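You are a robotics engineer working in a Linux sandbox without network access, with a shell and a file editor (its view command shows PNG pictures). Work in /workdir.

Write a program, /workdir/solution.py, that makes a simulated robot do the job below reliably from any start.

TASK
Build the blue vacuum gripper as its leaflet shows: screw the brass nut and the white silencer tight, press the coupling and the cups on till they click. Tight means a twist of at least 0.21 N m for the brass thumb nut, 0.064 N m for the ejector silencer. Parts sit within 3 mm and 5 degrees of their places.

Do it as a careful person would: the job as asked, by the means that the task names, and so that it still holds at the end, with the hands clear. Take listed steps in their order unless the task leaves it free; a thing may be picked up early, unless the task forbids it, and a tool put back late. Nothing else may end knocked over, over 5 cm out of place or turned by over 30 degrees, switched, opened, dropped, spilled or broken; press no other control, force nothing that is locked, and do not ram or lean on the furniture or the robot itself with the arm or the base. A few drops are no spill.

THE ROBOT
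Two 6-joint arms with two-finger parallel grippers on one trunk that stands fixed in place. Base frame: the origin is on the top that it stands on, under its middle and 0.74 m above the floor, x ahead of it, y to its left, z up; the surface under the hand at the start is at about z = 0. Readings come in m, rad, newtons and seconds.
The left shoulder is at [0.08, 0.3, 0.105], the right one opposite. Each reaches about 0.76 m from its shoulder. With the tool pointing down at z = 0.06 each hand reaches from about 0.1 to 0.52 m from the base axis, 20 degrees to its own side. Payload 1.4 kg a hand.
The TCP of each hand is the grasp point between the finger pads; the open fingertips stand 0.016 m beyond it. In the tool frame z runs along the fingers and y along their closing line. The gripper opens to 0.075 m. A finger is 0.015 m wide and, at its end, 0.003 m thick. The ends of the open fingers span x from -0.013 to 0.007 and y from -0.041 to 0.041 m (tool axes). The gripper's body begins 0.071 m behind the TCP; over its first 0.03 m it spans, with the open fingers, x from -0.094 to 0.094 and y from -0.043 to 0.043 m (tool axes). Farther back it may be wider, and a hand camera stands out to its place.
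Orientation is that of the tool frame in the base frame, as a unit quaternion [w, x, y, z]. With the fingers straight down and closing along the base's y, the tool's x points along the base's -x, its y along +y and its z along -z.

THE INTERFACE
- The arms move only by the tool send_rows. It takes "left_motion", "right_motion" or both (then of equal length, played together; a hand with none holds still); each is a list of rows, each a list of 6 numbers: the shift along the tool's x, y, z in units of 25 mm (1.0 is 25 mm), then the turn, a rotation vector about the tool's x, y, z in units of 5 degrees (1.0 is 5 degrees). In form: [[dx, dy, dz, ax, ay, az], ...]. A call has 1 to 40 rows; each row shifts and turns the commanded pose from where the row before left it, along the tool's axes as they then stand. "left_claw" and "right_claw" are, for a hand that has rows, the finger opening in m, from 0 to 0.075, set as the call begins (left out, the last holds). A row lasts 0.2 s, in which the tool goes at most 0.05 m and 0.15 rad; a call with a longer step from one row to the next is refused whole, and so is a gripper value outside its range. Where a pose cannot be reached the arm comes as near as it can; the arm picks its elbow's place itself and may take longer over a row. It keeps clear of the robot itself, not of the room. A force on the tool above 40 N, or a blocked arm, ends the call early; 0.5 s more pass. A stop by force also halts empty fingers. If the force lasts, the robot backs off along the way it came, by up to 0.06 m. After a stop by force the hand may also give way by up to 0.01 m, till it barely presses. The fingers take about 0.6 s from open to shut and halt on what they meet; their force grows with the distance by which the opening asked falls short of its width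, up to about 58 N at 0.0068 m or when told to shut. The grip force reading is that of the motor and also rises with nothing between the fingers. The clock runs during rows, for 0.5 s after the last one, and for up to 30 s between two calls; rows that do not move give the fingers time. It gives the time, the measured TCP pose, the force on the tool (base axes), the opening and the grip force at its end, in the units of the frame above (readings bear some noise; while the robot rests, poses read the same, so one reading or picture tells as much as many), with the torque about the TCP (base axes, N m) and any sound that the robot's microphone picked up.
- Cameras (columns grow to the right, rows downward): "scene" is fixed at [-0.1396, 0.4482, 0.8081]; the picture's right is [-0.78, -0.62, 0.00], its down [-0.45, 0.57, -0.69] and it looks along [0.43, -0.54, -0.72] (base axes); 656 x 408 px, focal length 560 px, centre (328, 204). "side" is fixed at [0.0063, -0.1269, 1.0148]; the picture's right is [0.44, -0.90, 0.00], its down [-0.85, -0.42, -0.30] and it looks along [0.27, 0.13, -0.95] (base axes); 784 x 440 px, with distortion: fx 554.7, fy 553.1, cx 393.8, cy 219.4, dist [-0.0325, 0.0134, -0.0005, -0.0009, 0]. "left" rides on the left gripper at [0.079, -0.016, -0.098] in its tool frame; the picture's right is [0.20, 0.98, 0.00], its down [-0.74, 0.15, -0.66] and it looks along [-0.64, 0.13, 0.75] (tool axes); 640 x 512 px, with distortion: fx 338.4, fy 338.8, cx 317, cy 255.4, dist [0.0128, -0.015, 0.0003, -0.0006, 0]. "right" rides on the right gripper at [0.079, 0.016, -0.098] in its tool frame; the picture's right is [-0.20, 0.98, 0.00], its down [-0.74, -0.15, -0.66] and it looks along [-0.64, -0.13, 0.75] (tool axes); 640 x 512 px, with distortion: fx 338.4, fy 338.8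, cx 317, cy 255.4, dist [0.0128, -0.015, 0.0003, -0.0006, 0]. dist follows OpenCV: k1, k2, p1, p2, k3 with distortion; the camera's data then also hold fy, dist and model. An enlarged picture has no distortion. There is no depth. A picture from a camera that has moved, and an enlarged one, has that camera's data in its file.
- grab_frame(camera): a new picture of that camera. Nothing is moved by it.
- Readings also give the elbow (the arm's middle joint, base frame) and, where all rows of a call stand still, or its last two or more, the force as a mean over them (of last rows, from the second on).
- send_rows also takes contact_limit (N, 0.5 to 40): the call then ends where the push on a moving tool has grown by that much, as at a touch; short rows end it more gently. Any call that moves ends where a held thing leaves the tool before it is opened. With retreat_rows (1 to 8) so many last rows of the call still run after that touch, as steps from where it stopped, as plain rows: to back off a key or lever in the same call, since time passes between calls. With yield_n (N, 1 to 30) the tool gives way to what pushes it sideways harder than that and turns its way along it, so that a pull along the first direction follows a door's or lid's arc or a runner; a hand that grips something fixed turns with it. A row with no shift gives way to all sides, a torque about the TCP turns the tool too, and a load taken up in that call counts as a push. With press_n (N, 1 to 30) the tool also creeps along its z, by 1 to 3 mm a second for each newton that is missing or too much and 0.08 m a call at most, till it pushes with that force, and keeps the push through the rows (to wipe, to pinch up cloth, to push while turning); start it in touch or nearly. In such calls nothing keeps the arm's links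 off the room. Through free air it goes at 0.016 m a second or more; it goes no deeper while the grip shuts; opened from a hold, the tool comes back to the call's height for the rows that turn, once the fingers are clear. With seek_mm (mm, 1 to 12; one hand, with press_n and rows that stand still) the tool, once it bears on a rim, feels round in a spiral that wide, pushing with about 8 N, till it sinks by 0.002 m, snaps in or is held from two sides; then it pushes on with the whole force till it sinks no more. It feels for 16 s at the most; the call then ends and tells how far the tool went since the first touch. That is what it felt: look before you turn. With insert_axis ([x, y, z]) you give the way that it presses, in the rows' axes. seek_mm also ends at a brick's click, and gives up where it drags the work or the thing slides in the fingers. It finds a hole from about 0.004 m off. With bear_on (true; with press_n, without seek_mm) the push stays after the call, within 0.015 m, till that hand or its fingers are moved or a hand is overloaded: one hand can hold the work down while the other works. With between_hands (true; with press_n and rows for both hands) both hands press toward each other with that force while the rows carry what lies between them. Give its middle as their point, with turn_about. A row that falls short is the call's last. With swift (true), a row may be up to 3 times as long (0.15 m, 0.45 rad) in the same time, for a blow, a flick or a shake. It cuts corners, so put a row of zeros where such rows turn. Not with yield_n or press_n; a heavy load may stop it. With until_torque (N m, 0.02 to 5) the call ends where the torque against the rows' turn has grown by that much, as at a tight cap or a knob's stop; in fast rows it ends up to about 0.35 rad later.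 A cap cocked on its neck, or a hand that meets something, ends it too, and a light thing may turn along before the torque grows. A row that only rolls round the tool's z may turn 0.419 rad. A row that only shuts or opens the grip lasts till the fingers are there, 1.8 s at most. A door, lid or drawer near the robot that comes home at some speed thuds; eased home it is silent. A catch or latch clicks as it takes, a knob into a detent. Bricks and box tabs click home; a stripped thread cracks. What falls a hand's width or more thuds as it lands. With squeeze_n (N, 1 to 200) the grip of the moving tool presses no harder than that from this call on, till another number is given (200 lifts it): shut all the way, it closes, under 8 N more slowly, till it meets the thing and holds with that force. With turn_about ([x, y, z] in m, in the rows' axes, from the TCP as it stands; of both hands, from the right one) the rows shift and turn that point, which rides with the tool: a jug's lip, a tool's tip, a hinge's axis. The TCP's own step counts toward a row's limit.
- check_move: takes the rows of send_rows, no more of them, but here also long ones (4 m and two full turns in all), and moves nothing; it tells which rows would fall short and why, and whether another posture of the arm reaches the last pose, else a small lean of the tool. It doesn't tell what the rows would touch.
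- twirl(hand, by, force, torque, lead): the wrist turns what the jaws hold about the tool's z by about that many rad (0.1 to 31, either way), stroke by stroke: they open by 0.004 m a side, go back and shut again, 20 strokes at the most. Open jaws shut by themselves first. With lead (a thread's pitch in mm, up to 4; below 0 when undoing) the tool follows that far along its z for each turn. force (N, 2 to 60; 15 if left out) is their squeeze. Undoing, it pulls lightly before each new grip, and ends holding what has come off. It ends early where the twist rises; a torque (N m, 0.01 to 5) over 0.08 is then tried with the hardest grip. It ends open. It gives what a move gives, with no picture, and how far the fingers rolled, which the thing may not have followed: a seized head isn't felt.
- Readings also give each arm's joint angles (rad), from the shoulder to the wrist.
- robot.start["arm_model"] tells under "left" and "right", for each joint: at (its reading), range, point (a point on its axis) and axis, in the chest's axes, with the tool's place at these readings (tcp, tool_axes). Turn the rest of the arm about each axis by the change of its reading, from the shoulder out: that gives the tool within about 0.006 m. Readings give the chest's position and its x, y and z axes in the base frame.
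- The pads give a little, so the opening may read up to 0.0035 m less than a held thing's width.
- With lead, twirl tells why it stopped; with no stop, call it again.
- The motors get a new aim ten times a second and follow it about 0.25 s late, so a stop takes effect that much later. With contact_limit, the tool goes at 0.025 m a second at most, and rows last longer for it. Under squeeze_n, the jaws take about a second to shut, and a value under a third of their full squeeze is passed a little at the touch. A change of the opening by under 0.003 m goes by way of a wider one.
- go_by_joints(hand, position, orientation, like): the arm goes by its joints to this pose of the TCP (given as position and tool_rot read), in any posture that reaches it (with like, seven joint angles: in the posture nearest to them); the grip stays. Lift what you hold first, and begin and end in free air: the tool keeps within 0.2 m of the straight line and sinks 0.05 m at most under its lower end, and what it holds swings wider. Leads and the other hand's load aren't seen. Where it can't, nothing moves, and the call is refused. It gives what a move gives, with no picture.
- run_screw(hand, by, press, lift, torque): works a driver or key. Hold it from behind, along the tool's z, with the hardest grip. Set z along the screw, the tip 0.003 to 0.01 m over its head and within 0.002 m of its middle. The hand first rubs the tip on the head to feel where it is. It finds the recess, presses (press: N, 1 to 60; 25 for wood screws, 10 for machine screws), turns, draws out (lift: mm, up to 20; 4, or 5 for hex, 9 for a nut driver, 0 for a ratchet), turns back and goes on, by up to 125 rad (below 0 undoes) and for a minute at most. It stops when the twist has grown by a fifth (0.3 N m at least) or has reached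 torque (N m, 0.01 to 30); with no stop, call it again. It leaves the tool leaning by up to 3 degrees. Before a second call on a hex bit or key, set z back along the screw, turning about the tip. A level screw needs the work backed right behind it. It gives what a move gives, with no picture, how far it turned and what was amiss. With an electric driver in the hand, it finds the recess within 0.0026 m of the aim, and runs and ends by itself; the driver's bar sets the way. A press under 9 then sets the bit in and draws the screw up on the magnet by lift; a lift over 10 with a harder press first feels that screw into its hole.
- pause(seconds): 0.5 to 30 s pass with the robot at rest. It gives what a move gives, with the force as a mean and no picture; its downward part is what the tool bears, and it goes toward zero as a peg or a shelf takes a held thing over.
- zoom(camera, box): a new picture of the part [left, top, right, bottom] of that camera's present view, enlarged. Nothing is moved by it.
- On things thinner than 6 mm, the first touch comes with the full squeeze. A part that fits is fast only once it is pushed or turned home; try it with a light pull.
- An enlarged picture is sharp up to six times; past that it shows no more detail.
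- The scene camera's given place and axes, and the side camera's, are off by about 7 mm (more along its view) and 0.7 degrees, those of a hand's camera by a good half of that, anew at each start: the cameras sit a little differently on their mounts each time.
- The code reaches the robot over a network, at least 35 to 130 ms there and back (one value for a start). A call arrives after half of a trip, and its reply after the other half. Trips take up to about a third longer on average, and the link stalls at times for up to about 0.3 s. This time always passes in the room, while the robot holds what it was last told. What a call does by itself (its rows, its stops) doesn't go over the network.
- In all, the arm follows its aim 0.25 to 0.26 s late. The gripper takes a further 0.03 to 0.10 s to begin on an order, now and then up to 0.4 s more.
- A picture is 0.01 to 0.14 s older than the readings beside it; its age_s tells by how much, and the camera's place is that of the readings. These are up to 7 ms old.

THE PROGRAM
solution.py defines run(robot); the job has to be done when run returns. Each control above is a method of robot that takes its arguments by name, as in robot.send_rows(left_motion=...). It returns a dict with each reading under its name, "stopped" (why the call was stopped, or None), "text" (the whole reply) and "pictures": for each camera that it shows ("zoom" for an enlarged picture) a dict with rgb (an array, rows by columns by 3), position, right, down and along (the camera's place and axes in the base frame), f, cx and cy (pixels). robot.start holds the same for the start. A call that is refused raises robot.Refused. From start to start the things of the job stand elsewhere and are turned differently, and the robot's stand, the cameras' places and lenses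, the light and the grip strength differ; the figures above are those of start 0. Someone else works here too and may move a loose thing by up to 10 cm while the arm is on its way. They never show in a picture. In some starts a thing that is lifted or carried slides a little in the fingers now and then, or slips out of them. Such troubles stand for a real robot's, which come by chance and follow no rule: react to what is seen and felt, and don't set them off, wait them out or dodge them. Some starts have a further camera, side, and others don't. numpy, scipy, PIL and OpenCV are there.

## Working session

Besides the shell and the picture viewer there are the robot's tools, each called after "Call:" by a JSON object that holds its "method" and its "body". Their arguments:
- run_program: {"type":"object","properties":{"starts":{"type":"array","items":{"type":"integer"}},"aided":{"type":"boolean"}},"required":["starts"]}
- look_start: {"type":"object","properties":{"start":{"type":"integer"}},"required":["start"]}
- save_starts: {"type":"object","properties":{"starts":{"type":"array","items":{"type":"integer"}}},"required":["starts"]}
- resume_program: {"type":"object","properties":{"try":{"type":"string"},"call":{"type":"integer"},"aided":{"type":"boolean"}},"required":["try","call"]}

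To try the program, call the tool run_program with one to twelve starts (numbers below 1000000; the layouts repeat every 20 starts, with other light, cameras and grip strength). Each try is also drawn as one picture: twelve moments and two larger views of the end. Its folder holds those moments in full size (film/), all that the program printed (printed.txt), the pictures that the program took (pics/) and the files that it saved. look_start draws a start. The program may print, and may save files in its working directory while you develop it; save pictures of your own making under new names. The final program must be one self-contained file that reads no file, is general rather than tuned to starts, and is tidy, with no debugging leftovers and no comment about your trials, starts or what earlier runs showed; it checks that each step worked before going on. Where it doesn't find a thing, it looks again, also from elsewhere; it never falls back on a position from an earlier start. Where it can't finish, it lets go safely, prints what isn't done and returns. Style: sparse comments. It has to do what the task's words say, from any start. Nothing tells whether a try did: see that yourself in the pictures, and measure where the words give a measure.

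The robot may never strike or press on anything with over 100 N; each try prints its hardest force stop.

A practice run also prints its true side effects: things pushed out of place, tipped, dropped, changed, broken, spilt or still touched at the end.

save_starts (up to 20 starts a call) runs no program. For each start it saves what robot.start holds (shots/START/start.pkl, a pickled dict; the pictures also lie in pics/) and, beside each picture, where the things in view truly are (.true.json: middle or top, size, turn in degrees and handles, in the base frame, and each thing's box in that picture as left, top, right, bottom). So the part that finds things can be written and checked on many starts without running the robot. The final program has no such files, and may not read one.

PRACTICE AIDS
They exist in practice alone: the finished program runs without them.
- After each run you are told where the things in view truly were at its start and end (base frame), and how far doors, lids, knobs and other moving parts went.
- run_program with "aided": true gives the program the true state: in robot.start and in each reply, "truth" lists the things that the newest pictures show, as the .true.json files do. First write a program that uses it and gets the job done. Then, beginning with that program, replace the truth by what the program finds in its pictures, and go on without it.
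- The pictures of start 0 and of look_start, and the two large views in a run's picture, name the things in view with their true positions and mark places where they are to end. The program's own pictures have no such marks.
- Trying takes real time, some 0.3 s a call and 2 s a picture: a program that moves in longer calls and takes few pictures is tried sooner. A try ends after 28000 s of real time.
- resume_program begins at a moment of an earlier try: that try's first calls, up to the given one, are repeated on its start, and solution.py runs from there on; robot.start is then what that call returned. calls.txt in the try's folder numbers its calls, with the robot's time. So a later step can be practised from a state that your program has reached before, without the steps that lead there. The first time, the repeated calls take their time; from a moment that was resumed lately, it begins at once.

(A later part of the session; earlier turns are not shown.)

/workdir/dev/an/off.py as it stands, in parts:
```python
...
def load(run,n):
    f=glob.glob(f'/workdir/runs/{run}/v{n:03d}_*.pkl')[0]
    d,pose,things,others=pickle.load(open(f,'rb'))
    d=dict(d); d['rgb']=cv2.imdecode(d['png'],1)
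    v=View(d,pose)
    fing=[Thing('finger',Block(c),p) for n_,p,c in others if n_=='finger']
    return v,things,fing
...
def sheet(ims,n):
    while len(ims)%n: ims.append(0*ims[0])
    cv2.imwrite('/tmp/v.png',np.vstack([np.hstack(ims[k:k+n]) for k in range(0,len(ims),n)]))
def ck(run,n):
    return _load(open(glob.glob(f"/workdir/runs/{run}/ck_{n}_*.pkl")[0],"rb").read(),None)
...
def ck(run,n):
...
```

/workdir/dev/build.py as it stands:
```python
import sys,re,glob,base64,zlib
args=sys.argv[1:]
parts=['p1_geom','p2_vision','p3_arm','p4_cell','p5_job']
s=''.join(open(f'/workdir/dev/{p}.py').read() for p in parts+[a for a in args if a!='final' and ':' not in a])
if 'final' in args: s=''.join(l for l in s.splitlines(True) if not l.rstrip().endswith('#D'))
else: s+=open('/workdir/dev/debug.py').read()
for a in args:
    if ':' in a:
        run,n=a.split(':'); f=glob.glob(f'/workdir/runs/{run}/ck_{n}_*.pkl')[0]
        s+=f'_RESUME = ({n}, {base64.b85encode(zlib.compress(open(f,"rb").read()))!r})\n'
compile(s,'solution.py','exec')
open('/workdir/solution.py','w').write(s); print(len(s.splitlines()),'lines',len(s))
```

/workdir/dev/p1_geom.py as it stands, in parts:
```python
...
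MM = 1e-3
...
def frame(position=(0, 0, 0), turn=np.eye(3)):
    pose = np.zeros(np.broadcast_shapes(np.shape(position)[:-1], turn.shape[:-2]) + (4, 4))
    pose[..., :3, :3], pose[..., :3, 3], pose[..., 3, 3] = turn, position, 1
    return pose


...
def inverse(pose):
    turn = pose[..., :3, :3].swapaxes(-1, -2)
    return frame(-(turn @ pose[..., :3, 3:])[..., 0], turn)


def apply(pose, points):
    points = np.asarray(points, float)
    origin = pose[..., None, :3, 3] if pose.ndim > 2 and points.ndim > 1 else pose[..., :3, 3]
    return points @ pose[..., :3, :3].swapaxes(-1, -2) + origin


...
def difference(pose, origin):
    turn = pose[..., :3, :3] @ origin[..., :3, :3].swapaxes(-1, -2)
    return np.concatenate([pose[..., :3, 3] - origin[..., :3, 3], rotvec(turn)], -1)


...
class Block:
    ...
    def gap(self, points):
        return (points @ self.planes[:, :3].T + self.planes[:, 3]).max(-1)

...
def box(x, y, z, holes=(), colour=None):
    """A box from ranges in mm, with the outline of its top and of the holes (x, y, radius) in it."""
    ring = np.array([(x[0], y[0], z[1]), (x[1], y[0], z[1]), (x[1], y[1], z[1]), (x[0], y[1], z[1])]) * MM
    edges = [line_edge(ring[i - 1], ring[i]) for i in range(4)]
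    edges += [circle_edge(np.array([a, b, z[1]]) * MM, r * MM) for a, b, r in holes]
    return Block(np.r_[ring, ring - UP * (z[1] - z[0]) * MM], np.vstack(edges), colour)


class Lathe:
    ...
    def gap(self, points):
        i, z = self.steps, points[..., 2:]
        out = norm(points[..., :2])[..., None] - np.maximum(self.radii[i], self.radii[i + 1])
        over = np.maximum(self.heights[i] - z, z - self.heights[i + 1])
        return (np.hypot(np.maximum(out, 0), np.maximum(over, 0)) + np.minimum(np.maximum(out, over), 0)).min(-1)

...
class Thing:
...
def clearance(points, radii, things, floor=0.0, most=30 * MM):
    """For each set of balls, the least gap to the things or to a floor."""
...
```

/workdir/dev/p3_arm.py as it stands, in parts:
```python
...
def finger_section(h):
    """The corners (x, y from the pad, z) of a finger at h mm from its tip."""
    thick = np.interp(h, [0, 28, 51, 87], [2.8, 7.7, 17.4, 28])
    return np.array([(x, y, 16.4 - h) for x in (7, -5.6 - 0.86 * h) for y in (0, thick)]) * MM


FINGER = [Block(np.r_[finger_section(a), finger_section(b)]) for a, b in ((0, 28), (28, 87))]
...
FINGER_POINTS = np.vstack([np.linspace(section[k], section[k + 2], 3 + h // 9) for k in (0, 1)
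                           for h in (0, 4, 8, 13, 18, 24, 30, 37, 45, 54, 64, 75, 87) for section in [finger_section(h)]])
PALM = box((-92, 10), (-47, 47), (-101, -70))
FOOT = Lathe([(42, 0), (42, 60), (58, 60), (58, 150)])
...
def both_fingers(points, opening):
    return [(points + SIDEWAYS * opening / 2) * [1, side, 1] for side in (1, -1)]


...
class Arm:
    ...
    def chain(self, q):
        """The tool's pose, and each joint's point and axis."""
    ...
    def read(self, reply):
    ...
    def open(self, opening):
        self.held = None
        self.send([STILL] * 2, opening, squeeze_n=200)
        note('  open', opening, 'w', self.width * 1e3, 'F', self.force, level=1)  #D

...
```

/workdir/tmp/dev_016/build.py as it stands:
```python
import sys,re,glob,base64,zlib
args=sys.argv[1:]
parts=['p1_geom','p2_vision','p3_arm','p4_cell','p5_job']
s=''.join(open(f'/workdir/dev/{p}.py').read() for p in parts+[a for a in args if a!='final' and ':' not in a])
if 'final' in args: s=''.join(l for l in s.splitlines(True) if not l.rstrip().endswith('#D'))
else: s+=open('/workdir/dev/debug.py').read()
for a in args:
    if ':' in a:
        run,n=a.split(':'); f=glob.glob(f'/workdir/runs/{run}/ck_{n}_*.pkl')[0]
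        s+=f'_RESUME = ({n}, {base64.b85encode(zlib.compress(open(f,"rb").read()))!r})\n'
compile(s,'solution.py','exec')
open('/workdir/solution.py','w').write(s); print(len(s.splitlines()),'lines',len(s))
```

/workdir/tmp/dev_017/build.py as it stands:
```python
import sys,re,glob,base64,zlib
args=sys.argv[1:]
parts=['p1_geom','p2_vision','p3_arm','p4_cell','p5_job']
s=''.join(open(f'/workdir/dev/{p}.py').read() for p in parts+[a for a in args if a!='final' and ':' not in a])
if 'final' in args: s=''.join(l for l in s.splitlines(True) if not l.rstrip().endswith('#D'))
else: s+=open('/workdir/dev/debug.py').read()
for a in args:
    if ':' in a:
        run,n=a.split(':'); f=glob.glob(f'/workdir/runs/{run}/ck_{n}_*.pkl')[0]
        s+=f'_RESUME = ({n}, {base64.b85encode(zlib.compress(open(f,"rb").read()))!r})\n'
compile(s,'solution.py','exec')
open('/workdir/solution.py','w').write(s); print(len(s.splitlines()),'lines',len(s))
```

```bash
cd /workdir; python dev/build.py; cat > /tmp/g4.py <<'EOF'
exec(open('/workdir/dev/an/off.py').read())
np.set_printoptions(precision=1,suppress=True,linewidth=200)
j=ck('023_start52',253); arm=j.arms[0]
out=pickle.load(open('/workdir/runs/024_start12/guard2.pkl','rb'))
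B=arm.points[0]*[1,1,0]
print(len(out), difference(out[0][4],out[0][5])*1e3, difference(out[-1][4],out[-1][5])*1e3)
G=Thing('g',box((-35,35),(-100,100),(-50,54)),frame(B)); F=Thing('g',FOOT,frame(B))
R=[]
for o,q0,q1,way,_,_ in out:
    q=(q0+q1)/2; t=arm.chain(q)[0]
    fp=apply(t,np.vstack(both_fingers(FINGER_POINTS,o)))
    cam=apply(t,np.array([[86,16,-106]])*MM); pl=apply(t,PALM.corners)
    g=[clearance(p,0,[X],-1,.1)*1e3 for X in (G,F) for p in (fp,pl,cam)]
    k=np.argmin(G.shape.gap(fp-B))
    R.append((g[0],np.array(g),o,(t[:3,3]-B)*1e3,way@t[:3,:3],apply(inverse(t),fp[k])*1e3,(fp[k]-B)*1e3))
R.sort(key=lambda r:r[0])
for r in R[:400:4]: print(r[1],round(r[2]*1e3),'tcp',r[3],'dir',r[4]*10,'pt',r[5],r[6])
EOF
python /tmp/g4.py
```

```text
2009 lines 101804
550 [ 3.2  2.7 -1.9  4.9 -2.7  7. ] [-0.5 -0.1 -4.5 -9.   8.  -0.6]
[-10.9  -7.5 100.   36.8  43.9 100. ] 45 tcp [141.5 -99.1  18. ] dir [7.5 3.3 5.7] pt [-80.4 -50.4 -70.6] [ 24.1 -86.4  26. ]
[-5.7 25.1 98.8 54.7 66.4 53.6] 29 tcp [  42.6 -110.4   16.8] dir [2.1 9.6 1.9] pt [  7.  -17.9  12.4] [ 29.3 -93.5   9.1]
[ -4.2  52.5 100.   37.   39.7 100. ] 45 tcp [  58.  -109.2   34.2] dir [ 7.7  6.3 -1. ] pt [-12.5 -26.6   8.4] [ 30.8 -95.6  32. ]
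[ -3.9  38.5 100.   38.3  40.1  90.6] 45 tcp [ -26.9 -129.6   29.1] dir [ 0.5 10.   0.3] pt [  7.  -33.8 -20.6] [-30.8 -95.5  50.1]
[ -3.4  47.7 100.   23.4  26.9 100. ] 29 tcp [  54.4 -105.3   42.4] dir [-4.5  8.7  1.8] pt [-16.8 -19.4   3.4] [ 30.9 -96.6  48.8]
[-2.9 38.2 96.8 14.1  8.7 53.4] 29 tcp [ 77.7 -63.2  22.6] dir [3.2 9.4 1.1] pt [-37.3 -32.6 -37.6] [ 31.2 -97.1  46.2]
[ -2.7  35.9 100.   22.2  28.1 100. ] 45 tcp [ -21.1 -155.7   26. ] dir [6.4 7.5 1.9] pt [-37.3 -40.6 -37.6] [-28.9 -94.4  51.3]
[-2.4 59.7 85.9 23.6 18.4 69.6] 29 tcp [ 40.5 115.7  50.9] dir [-6.2 -7.8  0.8] pt [ 7.  18.5  8.4] [32.1 97.6 42.9]
[-2.4 34.7 97.9 25.6 20.1 78.8] 29 tcp [ 58.9 -90.8   9.8] dir [ 4.5  8.7 -2. ] pt [-15.  -29.2 -28.6] [ 32.6 -94.5  44.2]
[-2.1 46.3 96.9 25.2 26.1 88.6] 45 tcp [  57.1 -121.2   31.1] dir [ 6.8  7.3 -0.5] pt [ -0.4 -33.8 -20.6] [ 32.9 -97.4  51.7]
[-2.  19.2 92.1  2.4 -3.  55.2] 29 tcp [ 94.  -16.8  10.4] dir [1.8 9.8 1.2] pt [-64.5 -42.4 -70.6] [ 32.7 -98.   34.6]
[-1.8 47.  83.3 38.2 35.   9.6] 29 tcp [ -26.5 -110.8   31. ] dir [-7.8  6.3 -0. ] pt [  7.  -14.4  16.4] [-33.2 -96.3  14.6]
[ -1.6  28.7 100.   35.6  38.   98.7] 45 tcp [ -27.  -136.8   18.5] dir [1.9 9.8 1.2] pt [  7.  -37.2 -28.6] [-28.2 -98.4  46.3]
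[ -1.6  32.1 100.   17.2  13.2 100. ] 29 tcp [ 72.3 -94.1  20.4] dir [ 6.8  7.1 -1.7] pt [-37.4 -25.8 -20.6] [ 31.8 -98.4  49.4]
[ -1.4   7.8 100.   39.6  37.6 100. ] 29 tcp [125.8 -84.6  17.9] dir [7.5 5.5 3.7] pt [-64.5 -42.4 -70.6] [ 28.1 -98.3  52.6]
[ -1.2  30.6 100.   33.5  31.  100. ] 29 tcp [  -0.  -152.4   14.9] dir [4.8 8.8 0. ] pt [-52.  -32.6 -37.6] [-30.2 -98.8  52.3]
[ -1.1  40.1 100.   15.1  13.   69.6] 45 tcp [  63.1 -116.8   45.9] dir [7.2 6.4 2.6] pt [ -8.4 -30.9 -13.6] [ 33.7 -98.9  51.1]
[-1.  48.4 84.1 28.2 22.9 64. ] 29 tcp [ 49.3 119.1  32.4] dir [ 8. -6. -0.] pt [ -0.4  25.8 -20.6] [33.6 98.6 53. ]
[ -0.9  27.  100.   36.3  39.6 100. ] 45 tcp [  59.8 -131.7   10.6] dir [-4.2  9.1 -0.3] pt [ -7.8 -40.6 -37.6] [ 33.5 -99.1  47.6]
[ -0.8  41.9 100.   33.   27.5  79.8] 29 tcp [ 74.5 -95.3  31.1] dir [5.9 7.2 3.7] pt [-15.  -29.2 -28.6] [ 34.2 -94.8  47.5]
[ -0.8  57.6 100.   35.5  30.5  49.7] 29 tcp [  53.  -105.7   40.9] dir [3.9 9.2 0.6] pt [ -0.  -20.3  -1.6] [ 34.2 -97.9  42.4]
[ -0.7  41.5 100.   44.1  50.2  87.6] 45 tcp [  58.2 -117.    32.5] dir [-5.9  6.9 -4.2] pt [  7.  -30.9 -13.6] [ 34.3 -97.3  47.7]
[ -0.6  37.2 100.   43.   41.7  73.2] 29 tcp [  62.  -105.8   25. ] dir [-7.2  5.8 -4. ] pt [  7.  -29.2 -28.6] [ 33.8 -95.3  53.4]
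[-0.4 24.1 98.4 27.4 22.  87.2] 29 tcp [  64.1 -110.3    8. ] dir [6.7 7.4 0. ] pt [ -7.8 -32.6 -37.6] [ 34.6 -94.2  45.6]
[ -0.3  -9.4 100.   21.7  17.6  94.5] 29 tcp [135.5 -27.6  21.2] dir [4.9 7.7 4.1] pt [-80.4 -42.4 -70.6] [ 34.7 -83.   24.2]
[ -0.3  74.3 100.   35.4  41.5 100. ] 29 tcp [ 49.5 116.3  53.5] dir [ 9.9 -1.2 -0.2] pt [-12.5  18.6   8.4] [34.7 98.1 48.8]
[-0.2 49.7 98.1 21.  15.7 88.8] 29 tcp [  59.2 -106.1   34.8] dir [7.5 6.6 0.1] pt [-16.  -22.9 -13.6] [ 31.9 -99.8  48.2]
[-0.1 48.  81.6 26.9 21.2 45.3] 29 tcp [ -35.5 -113.7   32.3] dir [-4.3  9.   0.1] pt [  7.  -14.3 -20.6] [-34.9 -97.5  52.7]
[  0.   36.7 100.   18.8  20.2 100. ] 29 tcp [ -25.8 -137.7   40.9] dir [6.6 7.4 1.4] pt [-31.4 -22.9 -13.6] [-35.  -98.2  47.8]
[  0.1  46.9 100.   27.6  34.5 100. ] 29 tcp [ -26.1 -134.    31.2] dir [5.2 8.5 0. ] pt [-22.6 -25.8 -20.6] [ -32.  -100.1   51.7]
[  0.2  25.  100.   12.9   7.9  83.6] 29 tcp [ 94.3 -61.2  20.9] dir [5.2 8.4 1.2] pt [-52.  -32.6 -37.6] [ 35.2 -93.7  46.2]
[  0.3  48.4 100.   11.3   8.7 100. ] 29 tcp [  74.5 -106.6   46.4] dir [9.1 4.  1. ] pt [-31.4 -22.9 -13.6] [ 35.3 -96.1  53.9]
[  0.5  54.5 100.    7.7  11.8 100. ] 45 tcp [ 67.  -98.8  49.6] dir [ 6.   7.4 -2.9] pt [-16.8 -27.4   3.4] [ 35.5 -92.8  53.8]
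[ 0.7 64.9 89.8 23.6 15.1 57.4] 29 tcp [  39.5 -117.8   51.1] dir [ 5.4  8.4 -0.8] pt [  7.  -20.3  -1.6] [  26.3 -100.7   51.7]
[  0.9  52.1 100.   27.6  30.6 100. ] 45 tcp [  36.3 -130.6   46.4] dir [-3.4  9.4 -0.4] pt [  7.  -29.3  -7.6] [  31.9 -100.9   54.7]
[ 1.1 37.9 80.4 46.2 45.  23.1] 45 tcp [   6.4 -121.6   21.3] dir [-8.9  4.4 -0.8] pt [  7.  -37.2 -28.6] [ -25.  -101.1   50.4]
[  1.1  13.8 100.   42.   40.7 100. ] 29 tcp [ 109.3 -102.    10.7] dir [8.3 4.9 2.6] pt [-47.  -38.8 -58.6] [ 36.1 -98.4  52.8]
[  1.2  45.4 100.   28.6  39.  100. ] 45 tcp [  63.1 -122.3   32.3] dir [ 9.2  3.7 -1.7] pt [-23.7 -30.9 -13.6] [  32.3 -101.2   49.9]
[ 1.4 59.8 98.5 25.7 23.7 89.7] 29 tcp [ 57.4 114.6  45.4] dir [ 9.3 -3.8 -0.2] pt [-17.9  21.4  -7.6] [ 32.9 101.4  53.1]
[  1.5  62.  100.   30.9  26.2 100. ] 29 tcp [  38.3 -121.4   44.3] dir [ 9.1  4.  -1.1] pt [  7.  -18.6   8.4] [  36.4 -101.5   36.5]
[  1.5  18.6 100.   28.6  22.9  87. ] 29 tcp [104.8  92.4  18. ] dir [ 7.6 -6.3  1.6] pt [-53.1  35.6 -47.6] [34.6 97.1 55.5]
[  1.6  57.3  81.3  26.3  21.7 100. ] 29 tcp [ -37.  -122.7   43.6] dir [ 1.3  9.9 -0.2] pt [ -1.3 -21.4  -7.6] [ -34.2 -101.6   51.3]
[  1.6   9.1 100.   47.1  44.7 100. ] 29 tcp [  58.7 -166.7   33.7] dir [1.  9.7 2.3] pt [-80.4 -42.4 -70.6] [ -35.5 -101.6   45.1]
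[ 1.7 27.8 94.1 49.4 54.5 74. ] 45 tcp [   1.8 -130.2   14.8] dir [-5.   8.3 -2.5] pt [  7.  -25.2  16.4] [  -0.9 -101.7    3.3]
[  1.9  64.  100.    7.7   7.5 100. ] 29 tcp [ 62.3 -88.3  53.5] dir [ 7.6  6.2 -2.2] pt [-16.8 -19.4   3.4] [ 36.9 -83.5  55. ]
[  2.1  32.8 100.   37.9  44.4 100. ] 45 tcp [ -35.4 -142.3   17.7] dir [ 3.1  9.5 -0.2] pt [ -7.8 -40.6 -37.6] [ -27.6 -102.1   55.7]
[  2.1  69.7 100.   29.8  24.7  99.4] 29 tcp [ -21.8 -126.5   54.5] dir [1.7 9.8 0.6] pt [-17.9 -21.3  -7.6] [ -37.1 -102.1   55.5]
[  2.3  45.3 100.   27.9  32.4 100. ] 29 tcp [80.  95.6 26.7] dir [ 8.7 -4.8 -1.1] pt [-37.4  25.8 -20.6] [37.3 91.6 52.3]
[  2.4  61.2 100.   15.   16.4  89.1] 29 tcp [69.1 93.1 46.4] dir [ 8.6 -5.  -0.8] pt [-26.2  21.4  -7.6] [36.4 87.4 56.4]
[  2.5  41.5 100.   43.1  54.9 100. ] 45 tcp [ 89.1 110.8  16.8] dir [ 9.5 -3.1 -0.7] pt [-44.3  37.2 -28.6] [37.5 97.1 53.1]
[ 2.6 25.5 86.5 40.6 35.6 74. ] 29 tcp [ 79.1 115.3  10.6] dir [ 7.8 -5.4  3. ] pt [-15.5  35.6 -47.6] [ 33.2 102.6  49.4]
[  2.7  54.8 100.   21.4  30.9 100. ] 29 tcp [  74.8 -103.4   39. ] dir [9.5 3.1 0. ] pt [-31.4 -22.9 -13.6] [ 37.7 -91.5  52.5]
[  3.   46.7  94.1  34.9  29.8 100. ] 29 tcp [ -29.7 -131.1   30. ] dir [1.4 9.9 0.2] pt [ -7.7 -29.2 -28.6] [ -37.6 -100.5   57. ]
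[  3.1  43.5 100.   18.6  25.4 100. ] 29 tcp [ 90.2 -92.4  28.1] dir [9.3 3.6 0.1] pt [-44.3 -29.2 -28.6] [ 38.1 -81.4  56.4]
[  3.2  -6.8 100.   19.9  22.8 100. ] 29 tcp [139.9 -24.1  18.5] dir [5.8 7.4 3.3] pt [-80.4 -42.4 -70.6] [ 38.2 -73.5  39.9]
[ 3.4 55.  91.7 31.1 26.3 77.9] 29 tcp [ 34.7 127.2  39.4] dir [-3.6 -9.3 -0. ] pt [  7.   22.9 -13.6] [ 32.9 103.4  53. ]
[  3.5  65.6 100.   27.4  34.7 100. ] 29 tcp [ 48.2 123.5  49.9] dir [ -1. -10.  -0.] pt [-9.6 21.4 -7.6] [ 36.5 103.2  57.5]
[  3.6  55.3 100.   31.4  36.8 100. ] 29 tcp [  57.4 -123.    39.6] dir [9.8 1.9 0. ] pt [-16.  -22.9 -13.6] [  37.2 -103.6   53.1]
[ 3.7 55.5 91.8 38.5 33.9 41. ] 29 tcp [  40.  -118.9   39.5] dir [3.8 9.2 0. ] pt [  7.  -22.9 -13.6] [  21.5 -103.7   53.1]
[ 4.  57.2 93.5 41.8 37.7 27.9] 29 tcp [  42.3 -116.1   41.2] dir [2.3 9.7 0. ] pt [  7.  -22.9 -13.6] [  21.7 -104.    54.8]
[  4.1  45.6 100.   25.8  30.2 100. ] 29 tcp [84.8 99.  33.5] dir [ 9.  -4.4  0.4] pt [-37.4  25.8 -20.6] [39.1 92.4 52.5]
[  4.2  64.8 100.   21.6  22.7 100. ] 29 tcp [-10.6 136.   48.8] dir [ 5.2 -8.5 -0. ] pt [-26.2  21.4  -7.6] [-21.9 104.2  56.4]
[  4.3  50.5 100.   34.   33.9 100. ] 29 tcp [   1.8 -137.1   38.4] dir [1.9 9.8 0.2] pt [-37.4 -25.8 -20.6] [ -31.7 -104.3   55.5]
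[  4.4  23.7 100.   41.2  46.4 100. ] 45 tcp [117.3 100.6  18.9] dir [ 7.9 -5.7  2.4] pt [-53.1  43.6 -47.6] [ 39.4 101.6  49.2]
[  4.4  39.4 100.   16.6  21.1 100. ] 29 tcp [  74.2 -113.7   48.3] dir [9.7 0.4 2.5] pt [-31.4 -22.9 -13.6] [ 39.4 -92.3  53.7]
[  4.5   0.2 100.   19.5  22.7 100. ] 29 tcp [131.2 -22.2  17.8] dir [5.5 8.1 1.9] pt [-80.4 -42.4 -70.6] [ 39.3 -78.2  58.5]
[  4.7  45.6 100.   23.3  27.2 100. ] 29 tcp [ 86.8 104.1  30.5] dir [ 9.6 -2.7  0.1] pt [-44.3  29.2 -28.6] [36.  88.  58.7]
[  4.7  22.8 100.    2.5  -1.2  66.6] 29 tcp [98.4 51.2 50.6] dir [ 7.  -6.5  3.1] pt [-44.3  29.2 -28.6] [39.7 62.7 58.6]
[  4.8  12.6 100.   36.7  32.2 100. ] 29 tcp [119.9 -81.7  54.7] dir [6.6 5.9 4.6] pt [-60.6 -35.6 -47.6] [ 36.8 -98.8  58.8]
[  4.9  16.3 100.   41.2  42.2 100. ] 45 tcp [ -27.9 -161.7   11.6] dir [2.8 9.4 2. ] pt [-23.1 -43.6 -47.6] [ -35.6 -104.9   49. ]
[  5.   37.9 100.    8.2   8.9 100. ] 29 tcp [ 94.5 -59.9  32.8] dir [7.2 6.8 0.8] pt [-44.3 -29.2 -28.6] [ 40.  -71.   56.2]
[  5.3  39.5 100.   39.1  34.5 100. ] 29 tcp [  33.5 -137.2   24.3] dir [-0.7 10.  -0.3] pt [-30.6 -35.6 -47.6] [ -14.3 -105.3   58.5]
[  5.5  41.8 100.   28.5  43.2 100. ] 45 tcp [ 91.7 -98.5  31.5] dir [9.1 4.  0.6] pt [-44.3 -37.2 -28.6] [ 34.7 -86.9  59.5]
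[ 5.6 37.5 80.2  7.5 -3.6 57.9] 29 tcp [ 69.7 -92.8  27.8] dir [ 2.5  9.6 -0.8] pt [-15.  -29.2 -28.6] [ 40.  -90.5  59.6]
[  5.7  47.7 100.   20.6  21.9 100. ] 29 tcp [90.  77.1 24.8] dir [ 9.6 -2.7 -0.4] pt [-44.3  29.2 -28.6] [40.7 70.7 58.9]
[  5.8  36.2 100.    7.9  21.4 100. ] 29 tcp [102.4 -55.4  22.6] dir [7.7 6.4 0.2] pt [-52.  -32.6 -37.6] [ 40.8 -64.3  58.8]
[  6.   35.3 100.   27.4  36.3 100. ] 29 tcp [102.   83.9  18.6] dir [ 8.4 -5.5 -0.1] pt [-52.   32.6 -37.6] [41.  86.  56.7]
[ 6.1 35.1 70.3 33.  19.2 57.7] 29 tcp [  27.4 -140.7   27.6] dir [-7.9  5.3  3.2] pt [  7.  -32.6 -37.6] [  11.1 -106.    60.1]
[ 6.3 39.2 66.4 34.8 24.7 54.3] 29 tcp [  34.8 -131.8   26.6] dir [-8.5  5.   1.8] pt [  7.  -29.2 -28.6] [  15.8 -106.3   53.2]
[  6.4  47.5 100.   54.7  99.   73.6] 29 tcp [  -3.3 -126.2   47. ] dir [-7.7  3.1 -5.5] pt [  7.  -17.2  16.4] [ -13.5 -106.4   36.1]
[  6.5  40.3 100.   11.2  13.3 100. ] 29 tcp [99.4 66.5 19.3] dir [ 9.1 -4.2 -0.5] pt [-52.   32.6 -37.6] [40.4 63.6 60.5]
[  6.6  55.9 100.   15.5  25.1 100. ] 29 tcp [80.3 91.1 40.1] dir [ 9.2 -4.   0. ] pt [-37.4  14.4 -20.6] [40.2 93.  60.6]
[  6.8  42.2  78.5  37.2  32.2 100. ] 29 tcp [  18.9 -136.8   26.2] dir [-2.8  9.6 -0. ] pt [  7.  -29.2 -28.6] [  17.4 -106.8   54.8]
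[  7.   41.7 100.   17.5  21.1  81. ] 45 tcp [88.4 91.9 50. ] dir [ 8.  -5.6  2. ] pt [-37.4  22.4 -20.6] [41.7 96.7 61. ]
[  7.   31.2 100.   28.1  32.4 100. ] 29 tcp [107.4 -84.4  10. ] dir [ 8.5  5.3 -0.5] pt [-60.6 -35.6 -47.6] [ 39.6 -84.7  61. ]
[  7.1  62.5 100.   39.3  34.4 100. ] 29 tcp [ -19.  -128.7   40.7] dir [ 0.3  9.9 -1.4] pt [-23.7 -22.9 -13.6] [ -42.1 -107.1   57.2]
[  7.2  41.1 100.   14.1  22.  100. ] 29 tcp [ 92.3 -72.1  20.2] dir [ 7.7  6.4 -0.9] pt [-44.3 -29.2 -28.6] [ 42.2 -75.5  53.6]
[  7.4  53.5  58.9  32.8  32.6 100. ] 29 tcp [-26.2 130.6  46.1] dir [ 1.4 -9.9 -0.6] pt [-17.9  21.4  -7.6] [-36.8 107.4  59.8]
[  7.6  54.9 100.   34.6  43.2 100. ] 29 tcp [ 47.7 133.1  39.2] dir [ -0.4 -10.   -0. ] pt [ -7.8  25.8 -20.6] [ 38.8 107.6  59.8]
[  7.6  41.9 100.   50.5  48.3  78. ] 29 tcp [   4.2 -130.2   28.5] dir [-4.3  8.8 -2.1] pt [  7.  -29.2 -28.6] [ -15.3 -107.6   57.3]
[  7.8   9.6 100.   41.8  40.2 100. ] 29 tcp [138.3 -93.8  35.7] dir [8.4 4.1 3.6] pt [-70.1 -38.8 -58.6] [ 42.5 -94.2  61.8]
[ 7.9 21.  94.2  8.5 -3.3 72.8] 29 tcp [106.9 -62.8  17.5] dir [3.5 9.1 2.1] pt [-60.6 -35.6 -47.6] [  42.9 -103.6   55.5]
[ 8.  30.5 81.5 51.6 48.5 48.6] 29 tcp [  19.9 -126.    14. ] dir [-8.2  5.5 -1.7] pt [  7.  -17.2  16.4] [  11.2 -108.    -0.6]
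[ 8.2 40.7 78.5 48.7 45.1 23.4] 29 tcp [  34.7 -121.2   24.4] dir [-9.7  2.2 -0.2] pt [  7.  -32.6 -37.6] [   4.2 -108.    62.2]
[  8.4  46.8 100.   14.2  18.3 100. ] 29 tcp [93.3 76.9 16.9] dir [ 8.4 -5.2 -1.4] pt [-52.   32.6 -37.6] [37.7 72.9 62.4]
[  8.5   5.8 100.   45.7  46.4 100. ] 29 tcp [132.  102.1  52.9] dir [ 7.6 -4.   5.1] pt [-70.1  38.8 -58.6] [ 33.2 102.4  62.5]
[  8.7  42.7 100.   28.6  31.7 100. ] 45 tcp [  20.7 -161.4   27.1] dir [4.3 9.  0. ] pt [-44.3 -37.2 -28.6] [  -3.3 -108.7   55.5]
[ 8.8 55.8 80.2 39.  41.  80.7] 45 tcp [ 15.2 139.9  38.7] dir [-5.7 -8.2  0.1] pt [  7.   33.8 -20.6] [ 11.4 107.9  62.8]
[ 8.9 39.8 58.9 35.2 25.4 73.4] 29 tcp [  -3.5 -140.5   27.8] dir [-5.6  8.2  1.3] pt [  7.  -32.6 -37.6] [  -9.6 -105.    62.9]
[ 9.   6.6 48.7 47.3 33.7 66.4] 29 tcp [-25.1 167.4  13.9] dir [-3.8 -8.7  3.2] pt [  7.   42.4 -70.6] [ -1.5 105.3  63. ]
```

```bash
cd /workdir && cat > /tmp/g5.py <<'EOF'
exec(open('/workdir/dev/an/off.py').read())
import matplotlib; matplotlib.use('Agg')
EOF
python /tmp/g5.py 2>&1 | tail -1; cat > /tmp/g5.py <<'EOF'
exec(open('/workdir/dev/an/off.py').read())
j=ck('023_start52',253); arm=j.arms[0]
out=pickle.load(open('/workdir/runs/024_start12/guard2.pkl','rb'))
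B=arm.points[0]*[1,1,0]
xs,ys=np.arange(-110,40,.5),np.arange(-75,75,.5)
X,Y=np.meshgrid(xs,ys)
ims=[]
for z in (20,14,6,-4,-12,-20,-30,-45):
    P=np.stack([X,Y,0*X+z],-1)*MM; depth=np.full(X.shape,-99.)
    for o,q0,q1,way,_,_ in out:
        if o>0.03: continue
        t=arm.chain(q0)[0]
        W=(apply(t,P.reshape(-1,3))-B)*1e3
        d=np.min([35-np.abs(W[:,0]),100-np.abs(W[:,1]),54-W[:,2],W[:,2]],0).reshape(X.shape)
        depth=np.maximum(depth,d)
    im=np.zeros(X.shape+(3,),np.uint8)+255; im[depth>0]=(200,200,255); im[depth>3]=(120,120,255)
    if z<16.4:
        for s in (1,-1):
            c=finger_section(16.4-z)[:,:2]*1e3; c[:,1]=(c[:,1]+14.3)*s
            cv2.rectangle(im,tuple(((c[0]-[-110,-75])*2).round().astype(int).tolist()),tuple(((c[3]-[-110,-75])*2).round().astype(int).tolist()),(0,0,0),1)
    cv2.putText(im,f'z={z}',(4,20),0,.6,(0,100,0),2)
    ims.append(cv2.resize(im,None,fx=1.5,fy=1.5))
sheet(ims,4)
EOF
python /tmp/g5.py
```

```text
ModuleNotFoundError: No module named 'matplotlib'
```

View /tmp/v.png

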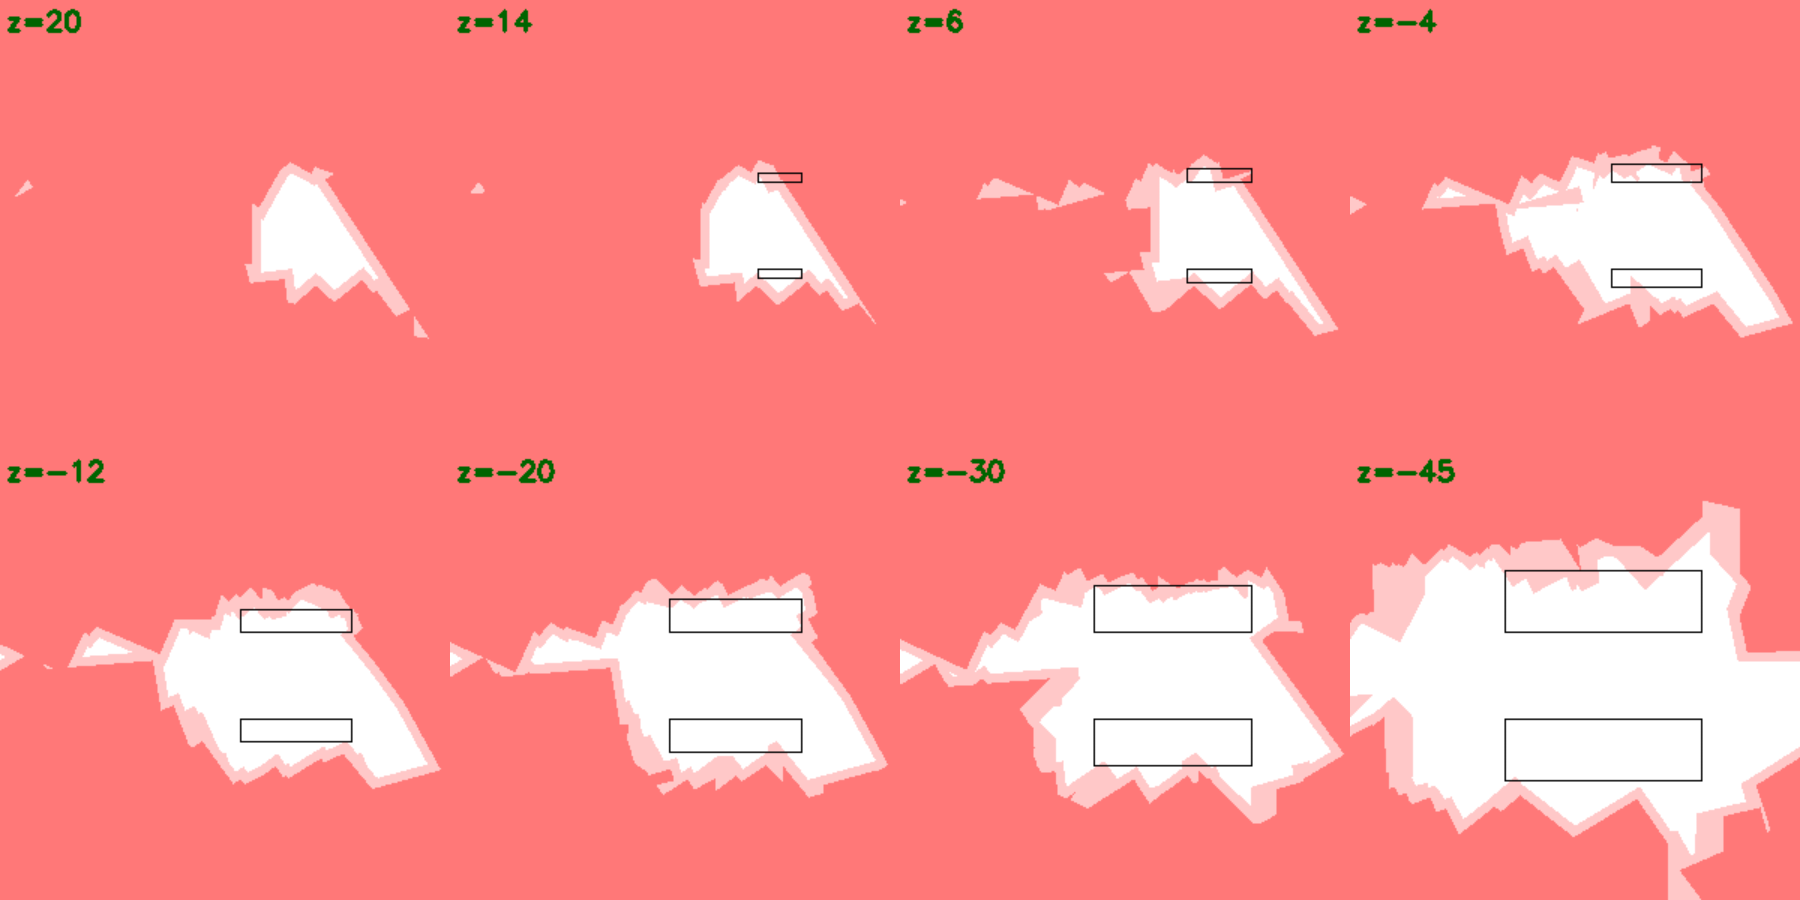

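```bash
cd /workdir && cat > /tmp/g6.py <<'EOF'
exec(open('/workdir/dev/an/off.py').read())
j=ck('023_start52',253); arm=j.arms[0]
out=pickle.load(open('/workdir/runs/024_start12/guard2.pkl','rb'))
old=pickle.load(open('/workdir/runs/020_start3/guard.pkl','rb'))
B=arm.points[0]*[1,1,0]
xs,ys=np.arange(-90,110,1.),np.arange(-140,140,1.)
X,Y=np.meshgrid(xs,ys)
free=[(o,q0) for o,q0,*_ in out]
ims=[]
for z in (8,20,35,48,57,70,85,100):
    P=np.stack([X,Y,0*X+z],-1).reshape(-1,3)*MM+B; depth=np.full(len(P),False)
    for o,q0 in free:
        t=arm.chain(q0)[0]; L=apply(inverse(t),P); L[:,1]=np.abs(L[:,1])-o/2
        near=(L[:,1]>-o/2)&(L[:,1]<.03)&(L[:,0]<.008)&(L[:,0]>-.085)
        Ln=L[near]; Ln[:,1]=np.maximum(Ln[:,1],1e-4)
        depth[near]|=np.min([b.gap(Ln) for b in FINGER],0)<0
    im=np.zeros(X.shape+(3,),np.uint8)+255; im[depth.reshape(X.shape)]=(150,150,255)
    im=cv2.resize(im,None,fx=2,fy=2,interpolation=0)
    cv2.rectangle(im,(110,80),(250,480),(0,0,0),1); cv2.circle(im,(180,280),116,(0,150,0),1)
    cv2.putText(im,f'z={z}',(4,20),0,.6,(0,100,0),2)
    ims.append(im)
sheet(ims,4)
EOF
python /tmp/g6.py
```

```text
(no output)
```

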